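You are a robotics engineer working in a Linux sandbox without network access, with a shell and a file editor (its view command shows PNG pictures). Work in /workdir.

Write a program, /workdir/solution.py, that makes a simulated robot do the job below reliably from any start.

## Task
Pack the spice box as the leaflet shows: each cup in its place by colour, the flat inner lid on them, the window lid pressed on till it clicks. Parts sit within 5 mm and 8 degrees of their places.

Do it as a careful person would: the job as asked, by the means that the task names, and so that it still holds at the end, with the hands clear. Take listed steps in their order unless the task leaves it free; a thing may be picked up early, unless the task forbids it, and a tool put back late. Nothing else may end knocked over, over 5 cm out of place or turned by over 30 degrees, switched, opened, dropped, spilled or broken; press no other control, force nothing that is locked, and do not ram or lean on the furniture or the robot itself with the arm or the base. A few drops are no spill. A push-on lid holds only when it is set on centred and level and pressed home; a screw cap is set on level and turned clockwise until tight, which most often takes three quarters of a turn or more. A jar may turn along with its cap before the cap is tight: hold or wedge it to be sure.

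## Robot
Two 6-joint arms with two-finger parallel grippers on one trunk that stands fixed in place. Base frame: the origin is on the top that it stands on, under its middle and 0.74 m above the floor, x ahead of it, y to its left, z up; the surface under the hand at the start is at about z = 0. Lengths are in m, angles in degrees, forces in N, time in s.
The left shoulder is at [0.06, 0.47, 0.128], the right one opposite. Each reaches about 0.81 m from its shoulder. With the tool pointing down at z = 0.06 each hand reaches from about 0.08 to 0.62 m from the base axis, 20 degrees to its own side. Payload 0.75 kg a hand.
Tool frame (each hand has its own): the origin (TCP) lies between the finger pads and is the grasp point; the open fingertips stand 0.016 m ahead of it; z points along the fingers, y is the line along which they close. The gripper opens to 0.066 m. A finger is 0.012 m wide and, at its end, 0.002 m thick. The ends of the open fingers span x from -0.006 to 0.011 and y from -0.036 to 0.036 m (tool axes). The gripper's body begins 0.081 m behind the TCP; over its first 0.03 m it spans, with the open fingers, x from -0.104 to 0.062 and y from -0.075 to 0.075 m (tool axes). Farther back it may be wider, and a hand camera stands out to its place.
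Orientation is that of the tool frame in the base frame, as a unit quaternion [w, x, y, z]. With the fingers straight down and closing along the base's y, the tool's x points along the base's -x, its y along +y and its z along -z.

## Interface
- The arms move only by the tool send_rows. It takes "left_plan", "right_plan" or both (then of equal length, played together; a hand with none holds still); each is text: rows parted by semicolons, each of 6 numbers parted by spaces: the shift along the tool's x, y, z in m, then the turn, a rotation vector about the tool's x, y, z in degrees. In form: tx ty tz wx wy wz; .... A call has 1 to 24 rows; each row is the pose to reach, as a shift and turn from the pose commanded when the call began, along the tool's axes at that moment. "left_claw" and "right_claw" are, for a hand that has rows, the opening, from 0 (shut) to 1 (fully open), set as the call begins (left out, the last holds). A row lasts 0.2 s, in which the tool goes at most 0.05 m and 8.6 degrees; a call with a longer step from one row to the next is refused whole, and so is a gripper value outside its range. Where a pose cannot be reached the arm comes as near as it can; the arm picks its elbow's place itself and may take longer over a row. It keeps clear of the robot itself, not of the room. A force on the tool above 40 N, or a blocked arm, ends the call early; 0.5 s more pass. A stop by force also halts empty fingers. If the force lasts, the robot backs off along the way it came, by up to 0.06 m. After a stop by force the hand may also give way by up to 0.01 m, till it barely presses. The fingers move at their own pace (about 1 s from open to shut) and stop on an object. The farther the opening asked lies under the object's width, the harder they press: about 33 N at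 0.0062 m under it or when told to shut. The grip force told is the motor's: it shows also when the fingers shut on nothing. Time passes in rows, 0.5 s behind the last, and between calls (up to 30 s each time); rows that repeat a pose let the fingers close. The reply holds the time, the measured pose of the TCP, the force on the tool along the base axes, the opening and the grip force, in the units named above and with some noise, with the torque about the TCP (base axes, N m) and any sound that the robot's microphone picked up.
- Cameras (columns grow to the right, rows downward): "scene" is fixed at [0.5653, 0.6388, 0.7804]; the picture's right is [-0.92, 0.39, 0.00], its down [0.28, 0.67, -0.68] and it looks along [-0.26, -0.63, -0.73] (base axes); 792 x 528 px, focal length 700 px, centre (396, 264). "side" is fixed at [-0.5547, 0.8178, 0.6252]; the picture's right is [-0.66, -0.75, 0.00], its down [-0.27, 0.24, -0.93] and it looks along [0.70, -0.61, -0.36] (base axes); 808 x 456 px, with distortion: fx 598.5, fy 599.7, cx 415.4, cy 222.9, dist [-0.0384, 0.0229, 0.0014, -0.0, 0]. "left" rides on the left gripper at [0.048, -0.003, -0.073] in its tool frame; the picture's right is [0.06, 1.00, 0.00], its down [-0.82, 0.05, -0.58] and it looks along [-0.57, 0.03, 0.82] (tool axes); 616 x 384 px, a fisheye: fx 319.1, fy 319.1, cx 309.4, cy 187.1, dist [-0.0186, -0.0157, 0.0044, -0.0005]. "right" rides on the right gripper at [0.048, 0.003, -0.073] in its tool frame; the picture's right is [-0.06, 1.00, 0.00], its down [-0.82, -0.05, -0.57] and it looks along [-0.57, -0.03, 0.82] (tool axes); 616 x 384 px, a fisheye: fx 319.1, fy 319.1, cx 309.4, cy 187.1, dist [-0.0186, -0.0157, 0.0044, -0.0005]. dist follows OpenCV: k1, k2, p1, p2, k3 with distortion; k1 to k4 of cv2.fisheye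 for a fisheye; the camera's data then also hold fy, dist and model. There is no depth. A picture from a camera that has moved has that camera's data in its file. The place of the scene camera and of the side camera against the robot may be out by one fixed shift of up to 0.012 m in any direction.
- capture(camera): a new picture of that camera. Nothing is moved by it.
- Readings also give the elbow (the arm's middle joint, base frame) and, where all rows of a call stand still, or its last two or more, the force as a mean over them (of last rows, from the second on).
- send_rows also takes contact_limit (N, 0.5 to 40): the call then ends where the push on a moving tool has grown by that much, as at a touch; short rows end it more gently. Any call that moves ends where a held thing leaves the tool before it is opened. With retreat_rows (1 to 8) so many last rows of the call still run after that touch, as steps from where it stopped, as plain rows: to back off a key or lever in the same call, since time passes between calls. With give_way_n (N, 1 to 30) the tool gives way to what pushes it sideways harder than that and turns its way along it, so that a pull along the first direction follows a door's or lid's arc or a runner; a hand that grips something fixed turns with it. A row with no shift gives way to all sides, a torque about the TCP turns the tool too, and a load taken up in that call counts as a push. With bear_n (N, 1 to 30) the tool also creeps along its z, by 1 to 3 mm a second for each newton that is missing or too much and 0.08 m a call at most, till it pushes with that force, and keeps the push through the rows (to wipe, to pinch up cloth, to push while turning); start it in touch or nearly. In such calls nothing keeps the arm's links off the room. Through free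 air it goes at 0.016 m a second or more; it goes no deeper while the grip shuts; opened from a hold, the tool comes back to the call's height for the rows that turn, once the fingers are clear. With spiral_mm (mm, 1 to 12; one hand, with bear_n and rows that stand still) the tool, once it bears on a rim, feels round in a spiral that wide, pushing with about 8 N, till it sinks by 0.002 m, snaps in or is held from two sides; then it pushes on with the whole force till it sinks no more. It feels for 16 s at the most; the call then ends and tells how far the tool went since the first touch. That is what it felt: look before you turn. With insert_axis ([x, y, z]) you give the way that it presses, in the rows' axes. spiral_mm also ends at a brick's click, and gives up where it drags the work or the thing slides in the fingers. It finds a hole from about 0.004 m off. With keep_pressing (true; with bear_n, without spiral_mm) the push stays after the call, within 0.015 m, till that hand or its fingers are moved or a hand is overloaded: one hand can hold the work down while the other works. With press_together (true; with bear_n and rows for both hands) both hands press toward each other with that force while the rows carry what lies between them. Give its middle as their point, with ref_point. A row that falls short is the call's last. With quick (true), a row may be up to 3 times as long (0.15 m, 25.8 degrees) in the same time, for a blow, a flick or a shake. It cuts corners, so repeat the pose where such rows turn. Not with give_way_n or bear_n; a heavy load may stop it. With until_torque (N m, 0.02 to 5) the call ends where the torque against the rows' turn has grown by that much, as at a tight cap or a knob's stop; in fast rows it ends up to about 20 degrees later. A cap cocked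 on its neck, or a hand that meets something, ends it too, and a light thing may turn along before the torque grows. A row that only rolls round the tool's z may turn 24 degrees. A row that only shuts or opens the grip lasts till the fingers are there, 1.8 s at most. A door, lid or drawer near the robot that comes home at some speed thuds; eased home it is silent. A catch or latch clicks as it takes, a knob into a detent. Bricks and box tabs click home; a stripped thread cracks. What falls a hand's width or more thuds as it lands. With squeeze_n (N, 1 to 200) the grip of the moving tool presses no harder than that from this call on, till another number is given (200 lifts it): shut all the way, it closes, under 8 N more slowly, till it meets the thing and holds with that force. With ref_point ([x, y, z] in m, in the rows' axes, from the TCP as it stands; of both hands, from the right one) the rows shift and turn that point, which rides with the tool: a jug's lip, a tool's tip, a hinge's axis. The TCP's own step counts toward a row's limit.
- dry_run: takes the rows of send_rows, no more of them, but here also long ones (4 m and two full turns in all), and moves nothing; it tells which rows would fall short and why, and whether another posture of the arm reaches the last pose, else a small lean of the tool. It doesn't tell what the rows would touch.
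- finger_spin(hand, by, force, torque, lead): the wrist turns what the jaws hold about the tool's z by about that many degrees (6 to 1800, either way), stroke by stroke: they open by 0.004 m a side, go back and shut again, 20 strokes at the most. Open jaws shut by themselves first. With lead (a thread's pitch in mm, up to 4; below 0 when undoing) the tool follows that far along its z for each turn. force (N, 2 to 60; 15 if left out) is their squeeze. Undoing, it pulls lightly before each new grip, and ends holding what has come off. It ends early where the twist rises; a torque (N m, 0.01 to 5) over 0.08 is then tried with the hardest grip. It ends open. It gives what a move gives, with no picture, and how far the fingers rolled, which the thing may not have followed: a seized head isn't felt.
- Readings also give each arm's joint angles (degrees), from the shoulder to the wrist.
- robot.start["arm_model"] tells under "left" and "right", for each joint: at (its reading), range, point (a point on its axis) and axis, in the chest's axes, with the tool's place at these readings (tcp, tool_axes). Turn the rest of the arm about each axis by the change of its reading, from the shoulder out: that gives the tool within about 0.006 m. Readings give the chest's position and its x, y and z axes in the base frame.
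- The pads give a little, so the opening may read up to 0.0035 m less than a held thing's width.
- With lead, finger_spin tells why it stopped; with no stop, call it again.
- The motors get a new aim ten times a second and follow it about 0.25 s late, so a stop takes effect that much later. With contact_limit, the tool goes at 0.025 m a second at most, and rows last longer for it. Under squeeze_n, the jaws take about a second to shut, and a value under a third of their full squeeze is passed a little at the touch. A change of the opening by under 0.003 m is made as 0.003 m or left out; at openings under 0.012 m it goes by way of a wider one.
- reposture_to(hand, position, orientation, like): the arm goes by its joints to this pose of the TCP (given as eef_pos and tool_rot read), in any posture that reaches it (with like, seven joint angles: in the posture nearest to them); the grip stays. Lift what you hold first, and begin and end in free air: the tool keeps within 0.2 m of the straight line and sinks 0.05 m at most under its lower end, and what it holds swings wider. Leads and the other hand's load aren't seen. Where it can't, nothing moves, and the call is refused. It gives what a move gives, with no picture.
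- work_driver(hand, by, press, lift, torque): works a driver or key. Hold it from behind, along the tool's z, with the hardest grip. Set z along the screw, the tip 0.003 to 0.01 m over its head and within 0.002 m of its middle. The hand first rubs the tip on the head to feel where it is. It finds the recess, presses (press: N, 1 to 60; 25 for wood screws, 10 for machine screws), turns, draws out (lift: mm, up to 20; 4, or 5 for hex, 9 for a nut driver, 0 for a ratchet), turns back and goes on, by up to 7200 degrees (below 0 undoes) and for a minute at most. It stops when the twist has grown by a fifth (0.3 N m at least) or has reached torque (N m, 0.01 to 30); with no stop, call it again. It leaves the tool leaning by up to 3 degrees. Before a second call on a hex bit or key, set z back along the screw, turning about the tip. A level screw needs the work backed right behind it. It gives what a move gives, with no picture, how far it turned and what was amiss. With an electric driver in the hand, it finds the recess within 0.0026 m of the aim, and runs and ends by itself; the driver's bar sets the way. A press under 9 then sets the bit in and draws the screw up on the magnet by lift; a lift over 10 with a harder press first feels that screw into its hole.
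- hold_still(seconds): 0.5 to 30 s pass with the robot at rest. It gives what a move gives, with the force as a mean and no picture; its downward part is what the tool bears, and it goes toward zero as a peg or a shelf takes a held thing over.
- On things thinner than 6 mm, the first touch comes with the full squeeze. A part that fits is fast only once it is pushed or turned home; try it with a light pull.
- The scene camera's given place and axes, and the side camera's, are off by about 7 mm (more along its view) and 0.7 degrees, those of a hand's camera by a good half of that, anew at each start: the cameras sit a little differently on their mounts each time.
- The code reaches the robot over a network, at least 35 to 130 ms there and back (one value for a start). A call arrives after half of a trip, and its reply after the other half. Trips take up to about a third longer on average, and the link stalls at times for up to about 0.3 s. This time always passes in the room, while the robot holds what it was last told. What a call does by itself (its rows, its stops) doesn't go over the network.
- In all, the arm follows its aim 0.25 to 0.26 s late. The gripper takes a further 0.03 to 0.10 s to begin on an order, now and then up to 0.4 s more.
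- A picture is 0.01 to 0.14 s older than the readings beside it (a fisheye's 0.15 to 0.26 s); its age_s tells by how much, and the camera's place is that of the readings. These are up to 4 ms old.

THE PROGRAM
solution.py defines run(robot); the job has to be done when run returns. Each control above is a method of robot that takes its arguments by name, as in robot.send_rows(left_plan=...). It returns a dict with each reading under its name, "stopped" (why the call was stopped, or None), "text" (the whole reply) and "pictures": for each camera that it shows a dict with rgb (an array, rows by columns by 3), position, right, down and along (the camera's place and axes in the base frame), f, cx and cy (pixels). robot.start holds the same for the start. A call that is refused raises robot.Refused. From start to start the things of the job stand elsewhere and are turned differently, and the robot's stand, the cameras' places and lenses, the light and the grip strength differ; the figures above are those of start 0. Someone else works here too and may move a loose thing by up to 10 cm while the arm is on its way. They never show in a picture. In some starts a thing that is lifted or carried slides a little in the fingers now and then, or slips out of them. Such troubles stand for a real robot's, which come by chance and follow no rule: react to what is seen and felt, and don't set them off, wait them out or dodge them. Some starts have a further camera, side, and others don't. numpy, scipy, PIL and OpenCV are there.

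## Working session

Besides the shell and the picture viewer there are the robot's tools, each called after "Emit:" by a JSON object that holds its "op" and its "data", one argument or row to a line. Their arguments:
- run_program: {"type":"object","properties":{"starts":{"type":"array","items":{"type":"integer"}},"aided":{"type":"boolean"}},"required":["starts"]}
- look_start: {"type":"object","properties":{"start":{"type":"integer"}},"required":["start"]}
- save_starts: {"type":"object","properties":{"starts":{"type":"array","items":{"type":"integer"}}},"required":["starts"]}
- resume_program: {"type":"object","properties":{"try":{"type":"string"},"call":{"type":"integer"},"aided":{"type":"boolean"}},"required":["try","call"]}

Start 0 reads:
time: 0.0
left_eef_pos: [0.3243, 0.1396, 0.2504]
left_tool_rot: [-0.005, 0.003, 1.0, 0.007]
left_ft_force: [-0.7, 1.0, 0.0]
left_torque: [0.03, 0.01, 0.02]
left_opening: 0.066
left_grip_force: 0.1
left_joint angles: [51.4, 14.0, 0.0, 67.4, 0.0, 99.7, 51.0]
left_elbow: [0.1408, 0.368, 0.4051]
right_eef_pos: [0.3185, -0.1509, 0.2168]
right_tool_rot: [-0.005, -0.002, 1.0, -0.005]
right_ft_force: [0.5, 0.8, -0.7]
right_torque: [-0.06, 0.03, 0.0]
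right_opening: 0.066
right_grip_force: 0.1
right_joint angles: [50.9, 10.6, 0.0, 78.5, 0.1, 91.8, 50.7]
right_elbow: [0.1319, -0.3811, 0.4119]
chest position: [0.0001, 0.0001, 0.128]
chest axes: [[1.0, 0.0004, 0.0], [-0.0004, 1.0, 0.0], [0.0, 0.0, 1.0]]
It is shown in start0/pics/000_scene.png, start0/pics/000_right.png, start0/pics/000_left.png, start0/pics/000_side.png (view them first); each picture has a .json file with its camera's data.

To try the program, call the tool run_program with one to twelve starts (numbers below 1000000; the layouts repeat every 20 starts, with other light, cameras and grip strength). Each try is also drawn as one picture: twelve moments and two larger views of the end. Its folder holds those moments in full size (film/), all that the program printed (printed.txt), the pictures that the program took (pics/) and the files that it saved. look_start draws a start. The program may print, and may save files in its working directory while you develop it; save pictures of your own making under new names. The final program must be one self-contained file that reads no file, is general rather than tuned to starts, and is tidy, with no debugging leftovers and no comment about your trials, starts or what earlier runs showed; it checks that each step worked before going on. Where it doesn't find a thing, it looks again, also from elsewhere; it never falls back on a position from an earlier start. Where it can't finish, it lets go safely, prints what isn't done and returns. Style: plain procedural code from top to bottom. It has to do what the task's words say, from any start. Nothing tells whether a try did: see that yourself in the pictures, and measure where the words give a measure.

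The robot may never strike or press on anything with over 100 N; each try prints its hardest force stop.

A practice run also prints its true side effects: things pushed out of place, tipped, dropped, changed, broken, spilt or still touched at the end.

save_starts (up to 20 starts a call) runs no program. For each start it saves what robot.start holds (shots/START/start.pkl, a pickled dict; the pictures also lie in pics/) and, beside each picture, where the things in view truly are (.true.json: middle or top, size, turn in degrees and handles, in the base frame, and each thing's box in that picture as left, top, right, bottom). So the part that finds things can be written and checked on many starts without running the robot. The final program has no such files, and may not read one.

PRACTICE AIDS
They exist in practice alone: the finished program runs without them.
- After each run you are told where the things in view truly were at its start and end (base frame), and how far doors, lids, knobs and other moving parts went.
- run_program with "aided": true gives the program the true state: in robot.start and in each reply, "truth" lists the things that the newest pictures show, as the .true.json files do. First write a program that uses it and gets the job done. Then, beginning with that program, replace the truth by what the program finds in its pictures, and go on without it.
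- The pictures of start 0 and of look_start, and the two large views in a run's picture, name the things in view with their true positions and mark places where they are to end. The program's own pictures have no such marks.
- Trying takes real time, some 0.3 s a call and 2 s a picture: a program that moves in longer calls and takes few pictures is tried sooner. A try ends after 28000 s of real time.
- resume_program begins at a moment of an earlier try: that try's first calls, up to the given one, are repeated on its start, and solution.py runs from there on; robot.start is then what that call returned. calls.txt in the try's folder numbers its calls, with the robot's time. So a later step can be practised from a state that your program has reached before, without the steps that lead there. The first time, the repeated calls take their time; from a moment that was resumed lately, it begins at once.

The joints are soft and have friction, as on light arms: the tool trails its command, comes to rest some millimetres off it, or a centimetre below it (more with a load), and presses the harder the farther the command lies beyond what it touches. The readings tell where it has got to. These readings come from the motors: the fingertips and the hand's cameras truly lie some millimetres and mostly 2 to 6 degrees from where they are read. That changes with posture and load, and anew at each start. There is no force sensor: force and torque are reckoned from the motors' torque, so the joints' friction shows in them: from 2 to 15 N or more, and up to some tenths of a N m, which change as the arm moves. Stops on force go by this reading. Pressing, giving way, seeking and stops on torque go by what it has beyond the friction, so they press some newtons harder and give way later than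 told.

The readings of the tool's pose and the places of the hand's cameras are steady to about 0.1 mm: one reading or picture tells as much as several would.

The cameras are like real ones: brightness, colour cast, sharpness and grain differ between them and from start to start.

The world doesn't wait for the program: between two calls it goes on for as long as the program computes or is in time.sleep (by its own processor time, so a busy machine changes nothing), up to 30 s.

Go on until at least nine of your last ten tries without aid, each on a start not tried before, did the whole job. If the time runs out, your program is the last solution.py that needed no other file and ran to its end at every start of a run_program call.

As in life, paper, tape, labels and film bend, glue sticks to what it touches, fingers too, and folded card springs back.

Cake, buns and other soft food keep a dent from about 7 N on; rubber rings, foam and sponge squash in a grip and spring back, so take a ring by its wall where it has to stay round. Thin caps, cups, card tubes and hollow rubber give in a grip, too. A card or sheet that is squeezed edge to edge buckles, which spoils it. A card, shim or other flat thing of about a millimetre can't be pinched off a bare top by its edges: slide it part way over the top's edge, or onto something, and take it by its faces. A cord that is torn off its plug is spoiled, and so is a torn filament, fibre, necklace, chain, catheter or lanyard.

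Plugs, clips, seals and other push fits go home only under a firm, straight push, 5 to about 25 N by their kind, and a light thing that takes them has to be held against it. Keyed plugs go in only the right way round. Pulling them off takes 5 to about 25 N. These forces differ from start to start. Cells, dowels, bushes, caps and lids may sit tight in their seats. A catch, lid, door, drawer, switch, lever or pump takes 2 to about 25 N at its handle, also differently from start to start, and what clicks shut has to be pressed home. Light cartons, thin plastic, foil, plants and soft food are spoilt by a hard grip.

```bash
cd /workdir; ls -laR . | head -60; cat start0/pics/*.json; nproc; free -g; python3 -c "import cv2, scipy, numpy; print(cv2.__version__, scipy.__version__, numpy.__version__)"; python3 --version; pip list 2>/dev/null
```

```text
.:
total 16
drwxr-xr-x  4 agent agent 4096 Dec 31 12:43 .
drwxr-xr-x 22 root  root  4096 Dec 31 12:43 ..
drwxr-xr-x  2 agent agent 4096 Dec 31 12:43 pics
drwxr-xr-x  3 agent agent 4096 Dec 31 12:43 start0

./pics:
total 8
drwxr-xr-x 2 agent agent 4096 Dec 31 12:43 .
drwxr-xr-x 4 agent agent 4096 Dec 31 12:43 ..

./start0:
total 12
drwxr-xr-x 3 agent agent 4096 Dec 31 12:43 .
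drwxr-xr-x 4 agent agent 4096 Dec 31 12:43 ..
drwxr-xr-x 2 agent agent 4096 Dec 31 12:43 pics

./start0/pics:
total 1948
drwxr-xr-x 2 agent agent   4096 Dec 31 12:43 .
drwxr-xr-x 3 agent agent   4096 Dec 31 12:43 ..
-rw-r--r-- 1 agent agent    272 Jan  1  1970 000_left.json
-rw-r--r-- 1 agent agent 405778 Jan  1  1970 000_left.png
-rw-r--r-- 1 agent agent    278 Jan  1  1970 000_right.json
-rw-r--r-- 1 agent agent 300233 Jan  1  1970 000_right.png
-rw-r--r-- 1 agent agent    197 Jan  1  1970 000_scene.json
-rw-r--r-- 1 agent agent 698919 Jan  1  1970 000_scene.png
-rw-r--r-- 1 agent agent    276 Jan  1  1970 000_side.json
-rw-r--r-- 1 agent agent 553860 Jan  1  1970 000_side.png
{"position": [0.2774, 0.137, 0.3236], "right": [-0.0536, 0.9985, 0.014], "down": [0.8225, 0.0362, 0.5677], "along": [0.5663, 0.042, -0.8232], "f": 319.1, "cx": 309.4, "cy": 187.1, "fy": 319.1, "dist": [-0.0186, -0.0157, 0.0044, -0.0005], "model": "fisheye", "age_s": 0.19}{"position": [0.2712, -0.1464, 0.2902], "right": [0.0555, 0.9984, -0.0114], "down": [0.823, -0.0393, 0.5667], "along": [0.5653, -0.0408, -0.8239], "f": 319.1, "cx": 309.4, "cy": 187.1, "fy": 319.1, "dist": [-0.0186, -0.0157, 0.0044, -0.0005], "model": "fisheye", "age_s": 0.184}{"position": [0.5653, 0.6388, 0.7804], "right": [-0.9228, 0.3853, 0.0], "down": [0.2811, 0.6731, -0.684], "along": [-0.2636, -0.6312, -0.7295], "f": 700.0, "cx": 396.0, "cy": 264.0, "age_s": 0.033}{"position": [-0.5547, 0.8178, 0.6252], "right": [-0.6597, -0.7515, 0.0], "down": [-0.2737, 0.2403, -0.9313], "along": [0.6999, -0.6144, -0.3642], "f": 598.5, "cx": 415.4, "cy": 222.9, "fy": 599.7, "dist": [-0.0384, 0.0229, 0.0014, -0.0, 0], "model": "radial", "age_s": 0.045}2
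               total        used        free      shared  buff/cache   available
Mem:               3           0           3           0           0           3
Swap:              0           0           0
4.12.0 1.16.1 2.3.5
Python 3.13.15
```

View /workdir/start0/pics/000_scene.png

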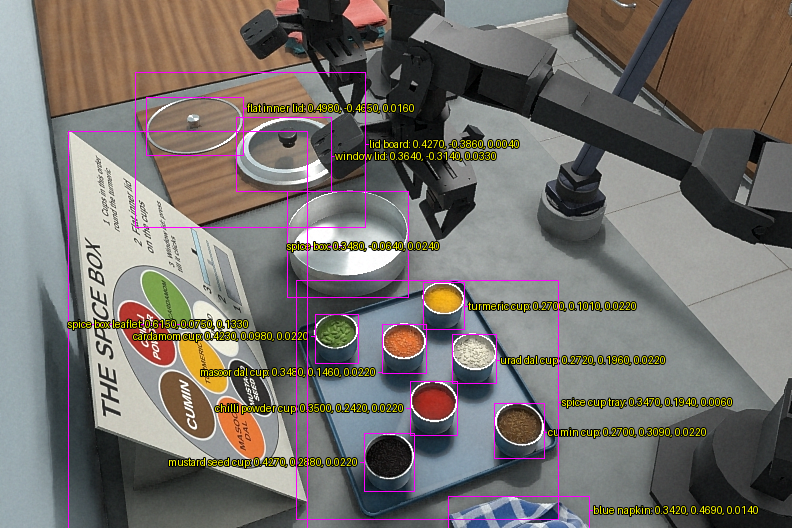

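View /workdir/start0/pics/000_right.png

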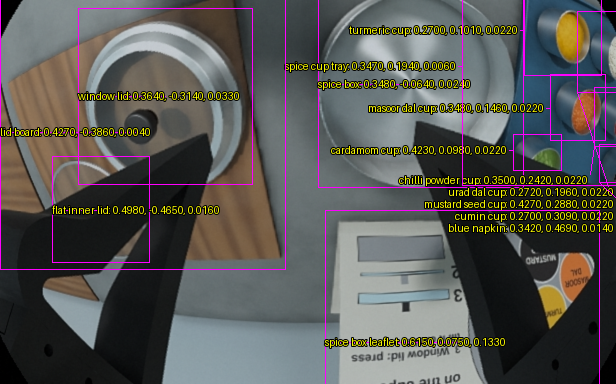

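View /workdir/start0/pics/000_left.png

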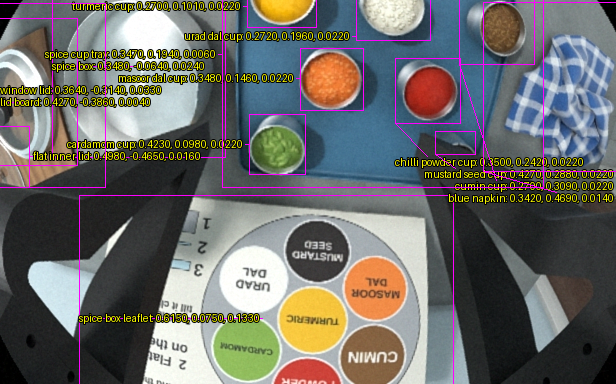

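View /workdir/start0/pics/000_side.png

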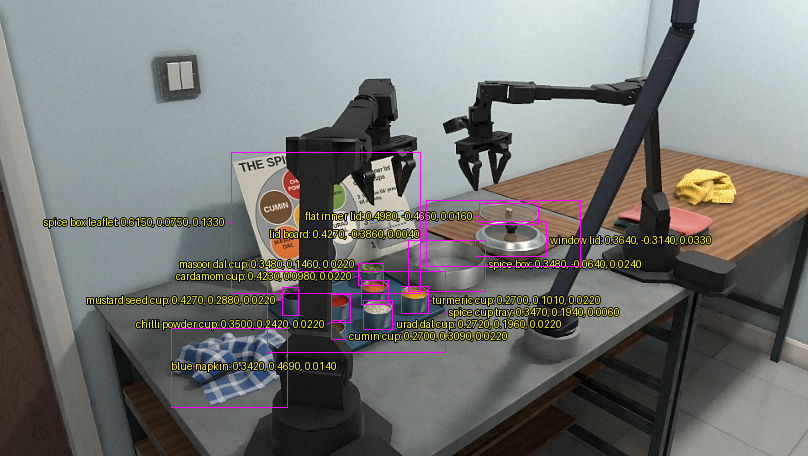

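Emit:
{"op": "save_starts", "data": {
  "starts": [0,1,2,3,4,5,6,7,8,9,10,11,12,13,14,15,16,17,18,19]
}}

```text
shots/0: start.pkl, pics/000_scene.true.json, pics/000_right.true.json, pics/000_left.true.json, pics/000_side.true.json
shots/1: start.pkl, pics/000_scene.true.json, pics/000_right.true.json, pics/000_left.true.json, pics/000_side.true.json
shots/2: start.pkl, pics/000_scene.true.json, pics/000_right.true.json, pics/000_left.true.json, pics/000_side.true.json
shots/3: start.pkl, pics/000_scene.true.json, pics/000_right.true.json, pics/000_left.true.json, pics/000_side.true.json
shots/4: start.pkl, pics/000_scene.true.json, pics/000_right.true.json, pics/000_left.true.json, pics/000_side.true.json
shots/5: start.pkl, pics/000_scene.true.json, pics/000_right.true.json, pics/000_left.true.json, pics/000_side.true.json
shots/6: start.pkl, pics/000_scene.true.json, pics/000_right.true.json, pics/000_left.true.json, pics/000_side.true.json
shots/7: start.pkl, pics/000_scene.true.json, pics/000_right.true.json, pics/000_left.true.json, pics/000_side.true.json
shots/8: start.pkl, pics/000_scene.true.json, pics/000_right.true.json, pics/000_left.true.json, pics/000_side.true.json
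shots/9: start.pkl, pics/000_scene.true.json, pics/000_right.true.json, pics/000_left.true.json, pics/000_side.true.json
shots/10: start.pkl, pics/000_scene.true.json, pics/000_right.true.json, pics/000_left.true.json, pics/000_side.true.json
shots/11: start.pkl, pics/000_scene.true.json, pics/000_right.true.json, pics/000_left.true.json, pics/000_side.true.json
shots/12: start.pkl, pics/000_scene.true.json, pics/000_right.true.json, pics/000_left.true.json, pics/000_side.true.json
shots/13: start.pkl, pics/000_scene.true.json, pics/000_right.true.json, pics/000_left.true.json, pics/000_side.true.json
shots/14: start.pkl, pics/000_scene.true.json, pics/000_right.true.json, pics/000_left.true.json, pics/000_side.true.json
shots/15: start.pkl, pics/000_scene.true.json, pics/000_right.true.json, pics/000_left.true.json, pics/000_side.true.json
shots/16: start.pkl, pics/000_scene.true.json, pics/000_right.true.json, pics/000_left.true.json, pics/000_side.true.json
shots/17: start.pkl, pics/000_scene.true.json, pics/000_right.true.json, pics/000_left.true.json, pics/000_side.true.json
shots/18: start.pkl, pics/000_scene.true.json, pics/000_right.true.json, pics/000_left.true.json, pics/000_side.true.json
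shots/19: start.pkl, pics/000_scene.true.json, pics/000_right.true.json, pics/000_left.true.json, pics/000_side.true.json
```

```bash
cd /workdir; ls shots/0 shots/0/pics; cat shots/0/pics/000_scene.true.json; echo; python3 -c "
import pickle
s=pickle.load(open('shots/0/start.pkl','rb'))
for k,v in s.items():
    if k=='pictures':
        for c,p in v.items(): print(c,{a:(b if a!='rgb' else b.shape) for a,b in p.items()})
    else: print(k,':',v)
"
```

```text
shots/0:
pics
start.pkl

shots/0/pics:
000_left.json
000_left.png
000_left.true.json
000_right.json
000_right.png
000_right.true.json
000_scene.json
000_scene.png
000_scene.true.json
000_side.json
000_side.png
000_side.true.json
{"time_s": 0.0, "things": [{"name": "spice box", "centre": [0.348, -0.064, 0.024], "size": [0.179, 0.179, 0.048], "yaw": -91.0, "tilt": 0, "foot_top_z": [0.0, 0.048], "box": [287, 191, 408, 297]}, {"name": "turmeric cup", "centre": [0.27, 0.101, 0.022], "size": [0.056, 0.056, 0.036], "yaw": 89.0, "tilt": 0, "foot_top_z": [0.004, 0.04], "box": [423, 282, 464, 329]}, {"name": "chilli powder cup", "centre": [0.35, 0.242, 0.022], "size": [0.056, 0.056, 0.036], "yaw": 89.0, "tilt": 0, "foot_top_z": [0.004, 0.04], "box": [410, 381, 457, 435]}, {"name": "cardamom cup", "centre": [0.423, 0.098, 0.022], "size": [0.056, 0.056, 0.036], "yaw": 89.0, "tilt": 0, "foot_top_z": [0.004, 0.04], "box": [315, 314, 358, 363]}, {"name": "urad dal cup", "centre": [0.272, 0.196, 0.022], "size": [0.056, 0.056, 0.036], "yaw": 89.0, "tilt": 0, "foot_top_z": [0.004, 0.04], "box": [452, 334, 496, 383]}, {"name": "mustard seed cup", "centre": [0.427, 0.288, 0.022], "size": [0.056, 0.056, 0.036], "yaw": 89.0, "tilt": 0, "foot_top_z": [0.004, 0.04], "box": [364, 433, 414, 491]}, {"name": "masoor dal cup", "centre": [0.348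, 0.146, 0.022], "size": [0.056, 0.056, 0.036], "yaw": 89.0, "tilt": 0, "foot_top_z": [0.004, 0.04], "box": [382, 324, 426, 373]}, {"name": "cumin cup", "centre": [0.27, 0.309, 0.022], "size": [0.056, 0.056, 0.036], "yaw": -167.0, "tilt": 0, "foot_top_z": [0.004, 0.04], "box": [494, 403, 544, 458]}, {"name": "flat inner lid", "centre": [0.498, -0.465, 0.016], "size": [0.171, 0.171, 0.016], "yaw": 94.0, "tilt": 0, "foot_top_z": [0.008, 0.025], "box": [146, 97, 243, 155]}, {"name": "window lid", "centre": [0.364, -0.314, 0.033], "size": [0.186, 0.186, 0.049], "yaw": 94.0, "tilt": 0, "foot_top_z": [0.008, 0.057], "box": [236, 117, 331, 191]}, {"name": "spice cup tray", "centre": [0.347, 0.194, 0.006], "size": [0.285, 0.25, 0.012], "yaw": -91.0, "tilt": 0, "foot_top_z": [0.0, 0.012], "box": [296, 280, 558, 519]}, {"name": "lid board", "centre": [0.427, -0.386, 0.004], "size": [0.345, 0.31, 0.008], "yaw": -86.0, "tilt": 0, "foot_top_z": [0.0, 0.008], "box": [135, 72, 365, 227]}, {"name": "spice box leaflet", "centre": [0.615, 0.075, 0.133], "size": [0.42, 0.193, 0.265], "yaw": -92.0, "tilt": 0, "foot_top_z": [0.0, 0.265], "box": [68, 131, 307, 528]}, {"name": "blue napkin", "centre": [0.342, 0.469, 0.014], "corners": [[0.259, 0.407, 0.003], [0.386, 0.363, 0.004], [0.378, 0.568, 0.008], [0.25, 0.551, 0.001]], "top_z": 0.044, "own_corners": [[0.364, 0.5, 0.001], [0.417, 0.448, 0.002], [0.39, 0.417, 0.009], [0.25, 0.551, 0.001]], "lies_open": 0.33, "box": [448, 496, 589, 528]}]}
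stopped : None
text : time: 0.0
left_eef_pos: [0.3243, 0.1396, 0.2504]
left_tool_rot: [-0.005, 0.003, 1.0, 0.007]
left_ft_force: [-0.7, 1.0, 0.0]
left_torque: [0.03, 0.01, 0.02]
left_opening: 0.066
left_grip_force: 0.1
left_joint angles: [51.4, 14.0, 0.0, 67.4, 0.0, 99.7, 51.0]
left_elbow: [0.1408, 0.368, 0.4051]
right_eef_pos: [0.3185, -0.1509, 0.2168]
right_tool_rot: [-0.005, -0.002, 1.0, -0.005]
right_ft_force: [0.5, 0.8, -0.7]
right_torque: [-0.06, 0.03, 0.0]
right_opening: 0.066
right_grip_force: 0.1
right_joint angles: [50.9, 10.6, 0.0, 78.5, 0.1, 91.8, 50.7]
right_elbow: [0.1319, -0.3811, 0.4119]
chest position: [0.0001, 0.0001, 0.128]
chest axes: [[1.0, 0.0004, 0.0], [-0.0004, 1.0, 0.0], [0.0, 0.0, 1.0]]
time : 0.0
left_eef_pos : [0.3243, 0.1396, 0.2504]
left_tool_rot : [-0.005, 0.003, 1.0, 0.007]
left_ft_force : [-0.7, 1.0, 0.0]
left_torque : [0.03, 0.01, 0.02]
left_opening : 0.066
left_grip_force : 0.1
left_joint angles : [51.4, 14.0, 0.0, 67.4, 0.0, 99.7, 51.0]
left_elbow : [0.1408, 0.368, 0.4051]
right_eef_pos : [0.3185, -0.1509, 0.2168]
right_tool_rot : [-0.005, -0.002, 1.0, -0.005]
right_ft_force : [0.5, 0.8, -0.7]
right_torque : [-0.06, 0.03, 0.0]
right_opening : 0.066
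right_grip_force : 0.1
right_joint angles : [50.9, 10.6, 0.0, 78.5, 0.1, 91.8, 50.7]
right_elbow : [0.1319, -0.3811, 0.4119]
chest position : [0.0001, 0.0001, 0.128]
chest axes : [[1.0, 0.0004, 0.0], [-0.0004, 1.0, 0.0], [0.0, 0.0, 1.0]]
scene {'position': array([0.5653, 0.6388, 0.7804]), 'right': array([-0.9228,  0.3853,  0.    ]), 'down': array([ 0.2811,  0.6731, -0.684 ]), 'along': array([-0.2636, -0.6312, -0.7295]), 'f': 700.0, 'cx': 396.0, 'cy': 264.0, 'age_s': 0.033, 'rgb': (528, 792, 3)}
right {'position': array([ 0.2712, -0.1464,  0.2902]), 'right': array([ 0.0555,  0.9984, -0.0114]), 'down': array([ 0.823 , -0.0393,  0.5667]), 'along': array([ 0.5653, -0.0408, -0.8239]), 'f': 319.1, 'cx': 309.4, 'cy': 187.1, 'fy': 319.1, 'dist': array([-0.0186, -0.0157,  0.0044, -0.0005]), 'model': 'fisheye', 'age_s': 0.184, 'rgb': (384, 616, 3)}
left {'position': array([0.2774, 0.137 , 0.3236]), 'right': array([-0.0536,  0.9985,  0.014 ]), 'down': array([0.8225, 0.0362, 0.5677]), 'along': array([ 0.5663,  0.042 , -0.8232]), 'f': 319.1, 'cx': 309.4, 'cy': 187.1, 'fy': 319.1, 'dist': array([-0.0186, -0.0157,  0.0044, -0.0005]), 'model': 'fisheye', 'age_s': 0.19, 'rgb': (384, 616, 3)}
side {'position': array([-0.5547,  0.8178,  0.6252]), 'right': array([-0.6597, -0.7515,  0.    ]), 'down': array([-0.2737,  0.2403, -0.9313]), 'along': array([ 0.6999, -0.6144, -0.3642]), 'f': 598.5, 'cx': 415.4, 'cy': 222.9, 'fy': 599.7, 'dist': array([-0.0384,  0.0229,  0.0014, -0.    ,  0.    ]), 'model': 'radial', 'age_s': 0.045, 'rgb': (456, 808, 3)}
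arm_model : {'left': {'at': [51.38, 13.95, 0.0, 67.37, -0.01, 99.66, 50.97], 'range': [[-175.0, 175.0], [-104.0, 70.0], [0.0, 0.0], [2.0, 178.0], [-175.0, 175.0], [-105.0, 126.0], [-175.0, 175.0]], 'point': [[0.06, 0.47, -0.048], [0.06, 0.47, 0.0], [0.06, 0.47, 0.0], [0.1412, 0.3683, 0.2768], [0.2646, 0.2139, 0.307], [0.3263, 0.1366, 0.3221], [0.3252, 0.138, 0.2174]], 'axis': [[0.0, 0.0, -1.0], [0.7813, 0.6242, 0.0], [0.0, 0.0, 0.0], [0.7813, 0.6242, 0.0], [-0.617, 0.7724, -0.1509], [0.7813, 0.6242, 0.0002], [0.0106, -0.0136, 0.9999]], 'slides': [False, False, False, False, False, False, False], 'tcp': [0.3243, 0.1393, 0.1224], 'tool_axes': [[-0.9999, 0.0063, 0.0099], [0.0064, 0.9999, 0.0135], [-0.0098, 0.0135, -0.9999]]}, 'right': {'at': [50.94, 10.65, 0.0, 78.48, 0.12, 91.78, 50.67], 'range': [[-175.0, 175.0], [-104.0, 70.0], [0.0, 0.0], [2.0, 178.0], [-175.0, 175.0], [-105.0, 126.0], [-175.0, 175.0]], 'point': [[0.06, -0.47, -0.048], [0.06, -0.47, 0.0], [0.06, -0.47, 0.0], [0.1318, -0.3815, 0.2839], [0.2578, -0.2262, 0.2869], [0.3208, -0.1486, 0.2884], [0.3196, -0.1497, 0.1837]], 'axis': [[0.0, 0.0, 1.0], [-0.7765, 0.6301, 0.0], [0.0, 0.0, 0.0], [-0.7765, 0.6301, 0.0], [0.63, 0.7764, 0.0152], [-0.7765, 0.6301, 0.0021], [-0.0116, -0.011, -0.9999]], 'slides': [False, False, False, False, False, False, False], 'tcp': [0.3186, -0.1508, 0.0887], 'tool_axes': [[-0.9999, -0.0039, 0.0109], [-0.004, 0.9999, -0.0109], [-0.0108, -0.011, -0.9999]]}}
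```

```bash
cd /workdir; mkdir -p tmp; cat > tmp/mont.py <<'E'
import pickle,cv2,numpy as np,json,sys
def load(i): return pickle.load(open(f'/workdir/shots/{i}/start.pkl','rb'))
def truth(i):
    T={}
    import glob
    for f in glob.glob(f'/workdir/shots/{i}/pics/*.true.json'):
        for t in json.load(open(f))['things']: T[t['name']]=t
    return T
def mont(ims,cols,w):
    h=max(int(im.shape[0]*w/im.shape[1]) for im in ims)
    rows=(len(ims)+cols-1)//cols
    M=np.zeros((rows*h,cols*w,3),np.uint8)
    for k,im in enumerate(ims):
        hh=int(im.shape[0]*w/im.shape[1])
        M[(k//cols)*h:(k//cols)*h+hh,(k%cols)*w:(k%cols+1)*w]=cv2.resize(im,(w,hh),interpolation=cv2.INTER_AREA if w<im.shape[1] else cv2.INTER_CUBIC)
    return M
def save(n,im): cv2.imwrite(n,im[...,::-1])
if __name__=='__main__':
    for j in range(0,20,4):
        save(f'tmp/sc{j}.png',mont([load(i)['pictures']['scene']['rgb'] for i in range(j,j+4)],2,792))
    for i in range(20):
        s=load(i);T=truth(i)
        print(i,{c:(p['rgb'].shape[:2],p.get('model'),p['f']) for c,p in s['pictures'].items()},s['pictures']['scene']['position'])
        for n in ['spice box','flat inner lid','window lid','spice cup tray','lid board','spice box leaflet','turmeric cup']:
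            t=T[n];print('   ',n,t['centre'],t['size'],t['yaw'],t['foot_top_z'])
        print('   ',[n for n in T if 'cup' not in n and 'lid' not in n and 'spice' not in n])
E
python3 tmp/mont.py
```

```text
0 {'scene': ((528, 792), None, 700.0), 'right': ((384, 616), 'fisheye', 319.1), 'left': ((384, 616), 'fisheye', 319.1), 'side': ((456, 808), 'radial', 598.5)} [0.5653 0.6388 0.7804]
    spice box [0.348, -0.064, 0.024] [0.179, 0.179, 0.048] -91.0 [0.0, 0.048]
    flat inner lid [0.498, -0.465, 0.016] [0.171, 0.171, 0.016] 94.0 [0.008, 0.025]
    window lid [0.364, -0.314, 0.033] [0.186, 0.186, 0.049] 94.0 [0.008, 0.057]
    spice cup tray [0.347, 0.194, 0.006] [0.285, 0.25, 0.012] -91.0 [0.0, 0.012]
    lid board [0.427, -0.386, 0.004] [0.345, 0.31, 0.008] -86.0 [0.0, 0.008]
    spice box leaflet [0.615, 0.075, 0.133] [0.42, 0.193, 0.265] -92.0 [0.0, 0.265]
    turmeric cup [0.27, 0.101, 0.022] [0.056, 0.056, 0.036] 89.0 [0.004, 0.04]
    ['blue napkin']
1 {'scene': ((528, 792), None, 496.6), 'right': ((384, 616), 'fisheye', 319.1), 'left': ((384, 616), 'fisheye', 319.1), 'side': ((456, 808), 'radial', 598.5)} [ 0.5772 -0.8525  0.7766]
    spice box [0.325, -0.07, 0.024] [0.179, 0.179, 0.048] -90.0 [0.0, 0.048]
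    flat inner lid [0.477, -0.481, 0.016] [0.171, 0.171, 0.016] -179.0 [0.008, 0.025]
    window lid [0.317, -0.289, 0.033] [0.186, 0.186, 0.049] 90.0 [0.008, 0.057]
    spice cup tray [0.34, 0.194, 0.006] [0.285, 0.25, 0.012] -88.0 [0.0, 0.012]
    lid board [0.375, -0.365, 0.004] [0.345, 0.31, 0.008] -90.0 [0.0, 0.008]
    spice box leaflet [0.62, 0.04, 0.133] [0.42, 0.193, 0.265] -90.0 [0.0, 0.265]
    turmeric cup [0.263, 0.115, 0.022] [0.056, 0.056, 0.036] 97.0 [0.004, 0.04]
    ['blue napkin']
2 {'scene': ((528, 792), None, 725.3), 'right': ((384, 616), 'fisheye', 319.1), 'left': ((384, 616), 'fisheye', 319.1), 'side': ((456, 808), 'radial', 597.1)} [-0.7397 -1.1519  1.2093]
    spice box [0.325, -0.021, 0.024] [0.179, 0.179, 0.048] -179.0 [0.0, 0.048]
    flat inner lid [0.468, -0.476, 0.016] [0.171, 0.171, 0.016] -144.0 [0.008, 0.025]
    window lid [0.28, -0.244, 0.033] [0.186, 0.186, 0.049] 92.0 [0.008, 0.057]
    spice cup tray [0.295, 0.25, 0.006] [0.285, 0.25, 0.012] -90.0 [0.0, 0.012]
    lid board [0.342, -0.318, 0.004] [0.345, 0.31, 0.008] -88.0 [0.0, 0.008]
    spice box leaflet [0.57, 0.09, 0.133] [0.42, 0.193, 0.265] -90.0 [0.0, 0.265]
    turmeric cup [0.22, 0.155, 0.022] [0.056, 0.056, 0.036] 90.0 [0.004, 0.04]
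    ['folded red t-shirt', 'folded teal t-shirt', 'blue napkin']
3 {'scene': ((528, 792), None, 725.3), 'right': ((384, 616), 'fisheye', 319.1), 'left': ((384, 616), 'fisheye', 319.1), 'side': ((456, 808), 'radial', 598.5)} [-0.6391 -1.2861  1.1267]
    spice box [0.283, -0.064, 0.024] [0.179, 0.179, 0.048] 175.0 [0.0, 0.048]
    flat inner lid [0.443, -0.507, 0.016] [0.171, 0.171, 0.016] 6.0 [0.008, 0.025]
    window lid [0.317, -0.289, 0.033] [0.186, 0.186, 0.049] 90.0 [0.008, 0.057]
    spice cup tray [0.331, 0.206, 0.006] [0.285, 0.25, 0.012] -94.0 [0.0, 0.012]
    lid board [0.375, -0.365, 0.004] [0.345, 0.31, 0.008] -90.0 [0.0, 0.008]
    spice box leaflet [0.618, 0.056, 0.133] [0.42, 0.193, 0.265] -90.0 [0.0, 0.265]
    turmeric cup [0.248, 0.117, 0.022] [0.056, 0.056, 0.036] 86.0 [0.004, 0.04]
    ['blue napkin']
4 {'scene': ((528, 792), None, 725.3), 'right': ((384, 616), 'fisheye', 319.1), 'left': ((384, 616), 'fisheye', 319.1), 'side': ((456, 808), 'radial', 595.2)} [-0.3615 -1.2534  1.3289]
    spice box [0.275, -0.02, 0.024] [0.179, 0.179, 0.048] -90.0 [0.0, 0.048]
    flat inner lid [0.421, -0.451, 0.016] [0.171, 0.171, 0.016] 96.0 [0.008, 0.025]
    window lid [0.282, -0.244, 0.033] [0.186, 0.186, 0.049] 91.0 [0.008, 0.057]
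    spice cup tray [0.297, 0.241, 0.006] [0.285, 0.25, 0.012] -90.0 [0.0, 0.012]
    lid board [0.342, -0.319, 0.004] [0.345, 0.31, 0.008] -89.0 [0.0, 0.008]
    spice box leaflet [0.57, 0.098, 0.133] [0.42, 0.193, 0.265] -90.0 [0.0, 0.265]
    turmeric cup [0.223, 0.145, 0.022] [0.056, 0.056, 0.036] 90.0 [0.004, 0.04]
    ['folded red t-shirt', 'folded teal t-shirt', 'blue napkin']
5 {'scene': ((528, 792), None, 725.3), 'right': ((384, 616), 'fisheye', 319.1), 'left': ((384, 616), 'fisheye', 319.1), 'side': ((456, 808), 'radial', 598.5)} [-0.2969  0.3011  0.8818]
    spice box [0.305, -0.121, 0.024] [0.179, 0.179, 0.048] -5.0 [0.0, 0.048]
    flat inner lid [0.376, -0.589, 0.016] [0.171, 0.171, 0.016] 171.0 [0.008, 0.025]
    window lid [0.336, -0.368, 0.033] [0.186, 0.186, 0.049] -177.0 [0.008, 0.057]
    spice cup tray [0.311, 0.159, 0.006] [0.285, 0.25, 0.012] -91.0 [0.0, 0.012]
    lid board [0.355, -0.439, 0.004] [0.345, 0.31, 0.008] -93.0 [0.0, 0.008]
    spice box leaflet [0.572, 0.021, 0.133] [0.42, 0.193, 0.265] -90.0 [0.0, 0.265]
    turmeric cup [0.234, 0.066, 0.022] [0.056, 0.056, 0.036] 89.0 [0.004, 0.04]
    ['blue napkin']
6 {'scene': ((528, 792), None, 668.2), 'right': ((384, 616), 'fisheye', 319.1), 'left': ((384, 616), 'fisheye', 319.1), 'side': ((456, 808), 'radial', 598.5)} [0.6098 0.6699 0.6702]
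    spice box [0.39, -0.067, 0.024] [0.179, 0.179, 0.048] 177.0 [0.0, 0.048]
    flat inner lid [0.455, -0.455, 0.016] [0.171, 0.171, 0.016] 86.0 [0.008, 0.025]
    window lid [0.341, -0.288, 0.033] [0.186, 0.186, 0.049] 86.0 [0.008, 0.057]
    spice cup tray [0.356, 0.206, 0.006] [0.285, 0.25, 0.012] -86.0 [0.0, 0.012]
    lid board [0.395, -0.368, 0.004] [0.345, 0.31, 0.008] -94.0 [0.0, 0.008]
    spice box leaflet [0.617, 0.07, 0.133] [0.42, 0.193, 0.265] -89.0 [0.0, 0.265]
    turmeric cup [0.287, 0.107, 0.022] [0.056, 0.056, 0.036] 94.0 [0.004, 0.04]
    ['blue napkin']
7 {'scene': ((528, 792), None, 725.3), 'right': ((384, 616), 'fisheye', 319.1), 'left': ((384, 616), 'fisheye', 319.1), 'side': ((456, 808), 'radial', 598.5)} [-0.3503 -1.0417  1.5144]
    spice box [0.33, -0.061, 0.024] [0.179, 0.179, 0.048] -92.0 [0.0, 0.048]
    flat inner lid [0.499, -0.49, 0.016] [0.171, 0.171, 0.016] -180.0 [0.008, 0.025]
    window lid [0.334, -0.286, 0.033] [0.186, 0.186, 0.049] 88.0 [0.008, 0.057]
    spice cup tray [0.339, 0.193, 0.006] [0.285, 0.25, 0.012] -90.0 [0.0, 0.012]
    lid board [0.39, -0.363, 0.004] [0.345, 0.31, 0.008] -92.0 [0.0, 0.008]
    spice box leaflet [0.62, 0.04, 0.133] [0.42, 0.193, 0.265] -90.0 [0.0, 0.265]
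    turmeric cup [0.264, 0.098, 0.022] [0.056, 0.056, 0.036] 90.0 [0.004, 0.04]
    ['blue napkin']
8 {'scene': ((528, 792), None, 725.3), 'right': ((384, 616), 'fisheye', 319.1), 'left': ((384, 616), 'fisheye', 319.1), 'side': ((456, 808), 'radial', 598.5)} [-0.1989  0.5478  0.6582]
    spice box [0.331, -0.104, 0.024] [0.179, 0.179, 0.048] -179.0 [0.0, 0.048]
    flat inner lid [0.438, -0.528, 0.016] [0.171, 0.171, 0.016] 84.0 [0.008, 0.025]
    window lid [0.331, -0.357, 0.033] [0.186, 0.186, 0.049] 84.0 [0.008, 0.057]
    spice cup tray [0.376, 0.156, 0.006] [0.285, 0.25, 0.012] -89.0 [0.0, 0.012]
    lid board [0.381, -0.438, 0.004] [0.345, 0.31, 0.008] -96.0 [0.0, 0.008]
    spice box leaflet [0.62, -0.01, 0.133] [0.42, 0.193, 0.265] -90.0 [0.0, 0.265]
    turmeric cup [0.302, 0.06, 0.022] [0.056, 0.056, 0.036] 91.0 [0.004, 0.04]
    ['blue napkin']
9 {'scene': ((528, 792), None, 725.3), 'right': ((384, 616), 'fisheye', 319.1), 'left': ((384, 616), 'fisheye', 319.1), 'side': ((456, 808), 'radial', 598.5)} [-0.5226 -1.0881  1.5229]
    spice box [0.271, -0.116, 0.024] [0.179, 0.179, 0.048] -86.0 [0.0, 0.048]
    flat inner lid [0.482, -0.595, 0.016] [0.171, 0.171, 0.016] 63.0 [0.008, 0.025]
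    window lid [0.324, -0.352, 0.033] [0.186, 0.186, 0.049] 91.0 [0.008, 0.057]
    spice cup tray [0.309, 0.156, 0.006] [0.285, 0.25, 0.012] -86.0 [0.0, 0.012]
    lid board [0.382, -0.428, 0.004] [0.345, 0.31, 0.008] -89.0 [0.0, 0.008]
    spice box leaflet [0.572, -0.005, 0.133] [0.42, 0.193, 0.265] -91.0 [0.0, 0.265]
    turmeric cup [0.241, 0.056, 0.022] [0.056, 0.056, 0.036] 94.0 [0.004, 0.04]
    ['blue napkin']
10 {'scene': ((528, 792), None, 725.3), 'right': ((384, 616), 'fisheye', 319.1), 'left': ((384, 616), 'fisheye', 319.1), 'side': ((456, 808), 'radial', 598.5)} [-0.2565 -0.7463  1.2791]
    spice box [0.293, -0.024, 0.024] [0.179, 0.179, 0.048] -87.0 [0.0, 0.048]
    flat inner lid [0.451, -0.472, 0.016] [0.171, 0.171, 0.016] 161.0 [0.008, 0.025]
    window lid [0.311, -0.259, 0.033] [0.186, 0.186, 0.049] 91.0 [0.008, 0.057]
    spice cup tray [0.302, 0.249, 0.006] [0.285, 0.25, 0.012] -94.0 [0.0, 0.012]
    lid board [0.37, -0.334, 0.004] [0.345, 0.31, 0.008] -89.0 [0.0, 0.008]
    spice box leaflet [0.564, 0.071, 0.133] [0.42, 0.193, 0.265] -89.0 [0.0, 0.265]
    turmeric cup [0.22, 0.159, 0.022] [0.056, 0.056, 0.036] 86.0 [0.004, 0.04]
    ['blue napkin', 'folded red t-shirt', 'folded teal t-shirt']
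11 {'scene': ((528, 792), None, 505.8), 'right': ((384, 616), 'fisheye', 319.1), 'left': ((384, 616), 'fisheye', 319.1), 'side': ((456, 808), 'radial', 598.5)} [ 0.5484 -0.9049  0.7602]
    spice box [0.328, -0.072, 0.024] [0.179, 0.179, 0.048] -91.0 [0.0, 0.048]
    flat inner lid [0.491, -0.492, 0.016] [0.171, 0.171, 0.016] -83.0 [0.008, 0.025]
    window lid [0.309, -0.274, 0.033] [0.186, 0.186, 0.049] 179.0 [0.008, 0.057]
    spice cup tray [0.342, 0.198, 0.006] [0.285, 0.25, 0.012] -88.0 [0.0, 0.012]
    lid board [0.375, -0.365, 0.004] [0.345, 0.31, 0.008] -90.0 [0.0, 0.008]
    spice box leaflet [0.624, 0.04, 0.133] [0.42, 0.193, 0.265] -89.0 [0.0, 0.265]
    turmeric cup [0.27, 0.101, 0.022] [0.056, 0.056, 0.036] 92.0 [0.004, 0.04]
    ['blue napkin']
12 {'scene': ((528, 792), None, 725.3), 'right': ((384, 616), 'fisheye', 319.1), 'left': ((384, 616), 'fisheye', 319.1), 'side': ((456, 808), 'radial', 598.5)} [-0.4323 -0.9078  1.5133]
    spice box [0.295, -0.023, 0.024] [0.179, 0.179, 0.048] -91.0 [0.0, 0.048]
    flat inner lid [0.334, -0.437, 0.016] [0.171, 0.171, 0.016] -94.0 [0.008, 0.025]
    window lid [0.267, -0.239, 0.033] [0.186, 0.186, 0.049] 90.0 [0.008, 0.057]
    spice cup tray [0.323, 0.255, 0.006] [0.285, 0.25, 0.012] -86.0 [0.0, 0.012]
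    lid board [0.325, -0.315, 0.004] [0.345, 0.31, 0.008] -90.0 [0.0, 0.008]
    spice box leaflet [0.57, 0.09, 0.133] [0.42, 0.193, 0.265] -90.0 [0.0, 0.265]
    turmeric cup [0.255, 0.155, 0.022] [0.056, 0.056, 0.036] 94.0 [0.004, 0.04]
    ['blue napkin', 'folded red t-shirt', 'folded teal t-shirt']
13 {'scene': ((528, 792), None, 725.3), 'right': ((384, 616), 'fisheye', 319.1), 'left': ((384, 616), 'fisheye', 319.1), 'side': ((456, 808), 'radial', 598.5)} [-0.3716 -0.8247  1.2428]
    spice box [0.287, -0.12, 0.024] [0.179, 0.179, 0.048] -85.0 [0.0, 0.048]
    flat inner lid [0.47, -0.579, 0.016] [0.171, 0.171, 0.016] 12.0 [0.008, 0.025]
    window lid [0.283, -0.352, 0.033] [0.186, 0.186, 0.049] 89.0 [0.008, 0.057]
    spice cup tray [0.29, 0.154, 0.006] [0.285, 0.25, 0.012] -94.0 [0.0, 0.012]
    lid board [0.34, -0.428, 0.004] [0.345, 0.31, 0.008] -91.0 [0.0, 0.008]
    spice box leaflet [0.565, 0.009, 0.133] [0.42, 0.193, 0.265] -89.0 [0.0, 0.265]
    turmeric cup [0.208, 0.065, 0.022] [0.056, 0.056, 0.036] 86.0 [0.004, 0.04]
    ['blue napkin']
14 {'scene': ((528, 792), None, 725.3), 'right': ((384, 616), 'fisheye', 319.1), 'left': ((384, 616), 'fisheye', 319.1), 'side': ((456, 808), 'radial', 598.5)} [-0.2663 -0.7683  1.2069]
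    spice box [0.33, -0.021, 0.024] [0.179, 0.179, 0.048] -87.0 [0.0, 0.048]
    flat inner lid [0.473, -0.451, 0.016] [0.171, 0.171, 0.016] 178.0 [0.008, 0.025]
    window lid [0.386, -0.241, 0.033] [0.186, 0.186, 0.049] 90.0 [0.008, 0.057]
    spice cup tray [0.335, 0.244, 0.006] [0.285, 0.25, 0.012] -86.0 [0.0, 0.012]
    lid board [0.444, -0.317, 0.004] [0.345, 0.31, 0.008] -90.0 [0.0, 0.008]
    spice box leaflet [0.62, 0.09, 0.133] [0.42, 0.193, 0.265] -90.0 [0.0, 0.265]
    turmeric cup [0.267, 0.143, 0.022] [0.056, 0.056, 0.036] 94.0 [0.004, 0.04]
    ['blue napkin']
15 {'scene': ((528, 792), None, 683.9), 'right': ((384, 616), 'fisheye', 319.1), 'left': ((384, 616), 'fisheye', 319.1), 'side': ((456, 808), 'radial', 598.5)} [-0.1678 -0.5687  0.9052]
    spice box [0.325, -0.02, 0.024] [0.179, 0.179, 0.048] -90.0 [0.0, 0.048]
    flat inner lid [0.492, -0.434, 0.016] [0.171, 0.171, 0.016] 87.0 [0.008, 0.025]
    window lid [0.376, -0.27, 0.033] [0.186, 0.186, 0.049] 87.0 [0.008, 0.057]
    spice cup tray [0.335, 0.26, 0.006] [0.285, 0.25, 0.012] -89.0 [0.0, 0.012]
    lid board [0.43, -0.348, 0.004] [0.345, 0.31, 0.008] -93.0 [0.0, 0.008]
    spice box leaflet [0.62, 0.084, 0.133] [0.42, 0.193, 0.265] -88.0 [0.0, 0.265]
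    turmeric cup [0.262, 0.164, 0.022] [0.056, 0.056, 0.036] 91.0 [0.004, 0.04]
    ['blue napkin']
16 {'scene': ((528, 792), None, 662.9), 'right': ((384, 616), 'fisheye', 319.1), 'left': ((384, 616), 'fisheye', 319.1), 'side': ((456, 808), 'radial', 598.5)} [0.5005 0.438  0.9694]
    spice box [0.354, -0.07, 0.024] [0.179, 0.179, 0.048] 4.0 [0.0, 0.048]
    flat inner lid [0.461, -0.45, 0.016] [0.171, 0.171, 0.016] 95.0 [0.008, 0.025]
    window lid [0.324, -0.302, 0.033] [0.186, 0.186, 0.049] 95.0 [0.008, 0.057]
    spice cup tray [0.329, 0.212, 0.006] [0.285, 0.25, 0.012] -89.0 [0.0, 0.012]
    lid board [0.388, -0.373, 0.004] [0.345, 0.31, 0.008] -85.0 [0.0, 0.008]
    spice box leaflet [0.615, 0.058, 0.133] [0.42, 0.193, 0.265] -87.0 [0.0, 0.265]
    turmeric cup [0.256, 0.116, 0.022] [0.056, 0.056, 0.036] 91.0 [0.004, 0.04]
    ['blue napkin']
17 {'scene': ((528, 792), None, 718.0), 'right': ((384, 616), 'fisheye', 319.1), 'left': ((384, 616), 'fisheye', 319.1), 'side': ((456, 808), 'radial', 598.5)} [0.5564 0.4336 1.0202]
    spice box [0.328, -0.014, 0.024] [0.179, 0.179, 0.048] -94.0 [0.0, 0.048]
    flat inner lid [0.501, -0.484, 0.016] [0.171, 0.171, 0.016] -34.0 [0.008, 0.025]
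    window lid [0.34, -0.239, 0.033] [0.186, 0.186, 0.049] 90.0 [0.008, 0.057]
    spice cup tray [0.343, 0.243, 0.006] [0.285, 0.25, 0.012] -91.0 [0.0, 0.012]
    lid board [0.397, -0.316, 0.004] [0.345, 0.31, 0.008] -90.0 [0.0, 0.008]
    spice box leaflet [0.616, 0.144, 0.133] [0.42, 0.193, 0.265] -89.0 [0.0, 0.265]
    turmeric cup [0.266, 0.15, 0.022] [0.056, 0.056, 0.036] 89.0 [0.004, 0.04]
    ['blue napkin']
18 {'scene': ((528, 792), None, 725.3), 'right': ((384, 616), 'fisheye', 319.1), 'left': ((384, 616), 'fisheye', 319.1), 'side': ((456, 808), 'radial', 598.5)} [-0.4485 -0.9994  1.5555]
    spice box [0.275, -0.12, 0.024] [0.179, 0.179, 0.048] -90.0 [0.0, 0.048]
    flat inner lid [0.455, -0.544, 0.016] [0.171, 0.171, 0.016] -7.0 [0.008, 0.025]
    window lid [0.267, -0.338, 0.033] [0.186, 0.186, 0.049] 90.0 [0.008, 0.057]
    spice cup tray [0.3, 0.138, 0.006] [0.285, 0.25, 0.012] -92.0 [0.0, 0.012]
    lid board [0.325, -0.414, 0.004] [0.345, 0.31, 0.008] -90.0 [0.0, 0.008]
    spice box leaflet [0.567, -0.01, 0.133] [0.42, 0.193, 0.265] -90.0 [0.0, 0.265]
    turmeric cup [0.222, 0.045, 0.022] [0.056, 0.056, 0.036] 88.0 [0.004, 0.04]
    ['blue napkin']
19 {'scene': ((528, 792), None, 725.3), 'right': ((384, 616), 'fisheye', 319.1), 'left': ((384, 616), 'fisheye', 319.1), 'side': ((456, 808), 'radial', 598.5)} [-0.3292 -0.9824  1.4891]
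    spice box [0.331, -0.065, 0.024] [0.179, 0.179, 0.048] -88.0 [0.0, 0.048]
    flat inner lid [0.537, -0.371, 0.016] [0.171, 0.171, 0.016] 169.0 [0.008, 0.025]
    window lid [0.339, -0.316, 0.033] [0.186, 0.186, 0.049] 85.0 [0.008, 0.057]
    spice cup tray [0.334, 0.197, 0.006] [0.285, 0.25, 0.012] -95.0 [0.0, 0.012]
    lid board [0.39, -0.396, 0.004] [0.345, 0.31, 0.008] -95.0 [0.0, 0.008]
    spice box leaflet [0.615, 0.058, 0.133] [0.42, 0.193, 0.265] -88.0 [0.0, 0.265]
    turmeric cup [0.251, 0.109, 0.022] [0.056, 0.056, 0.036] 85.0 [0.004, 0.04]
    ['blue napkin']
```

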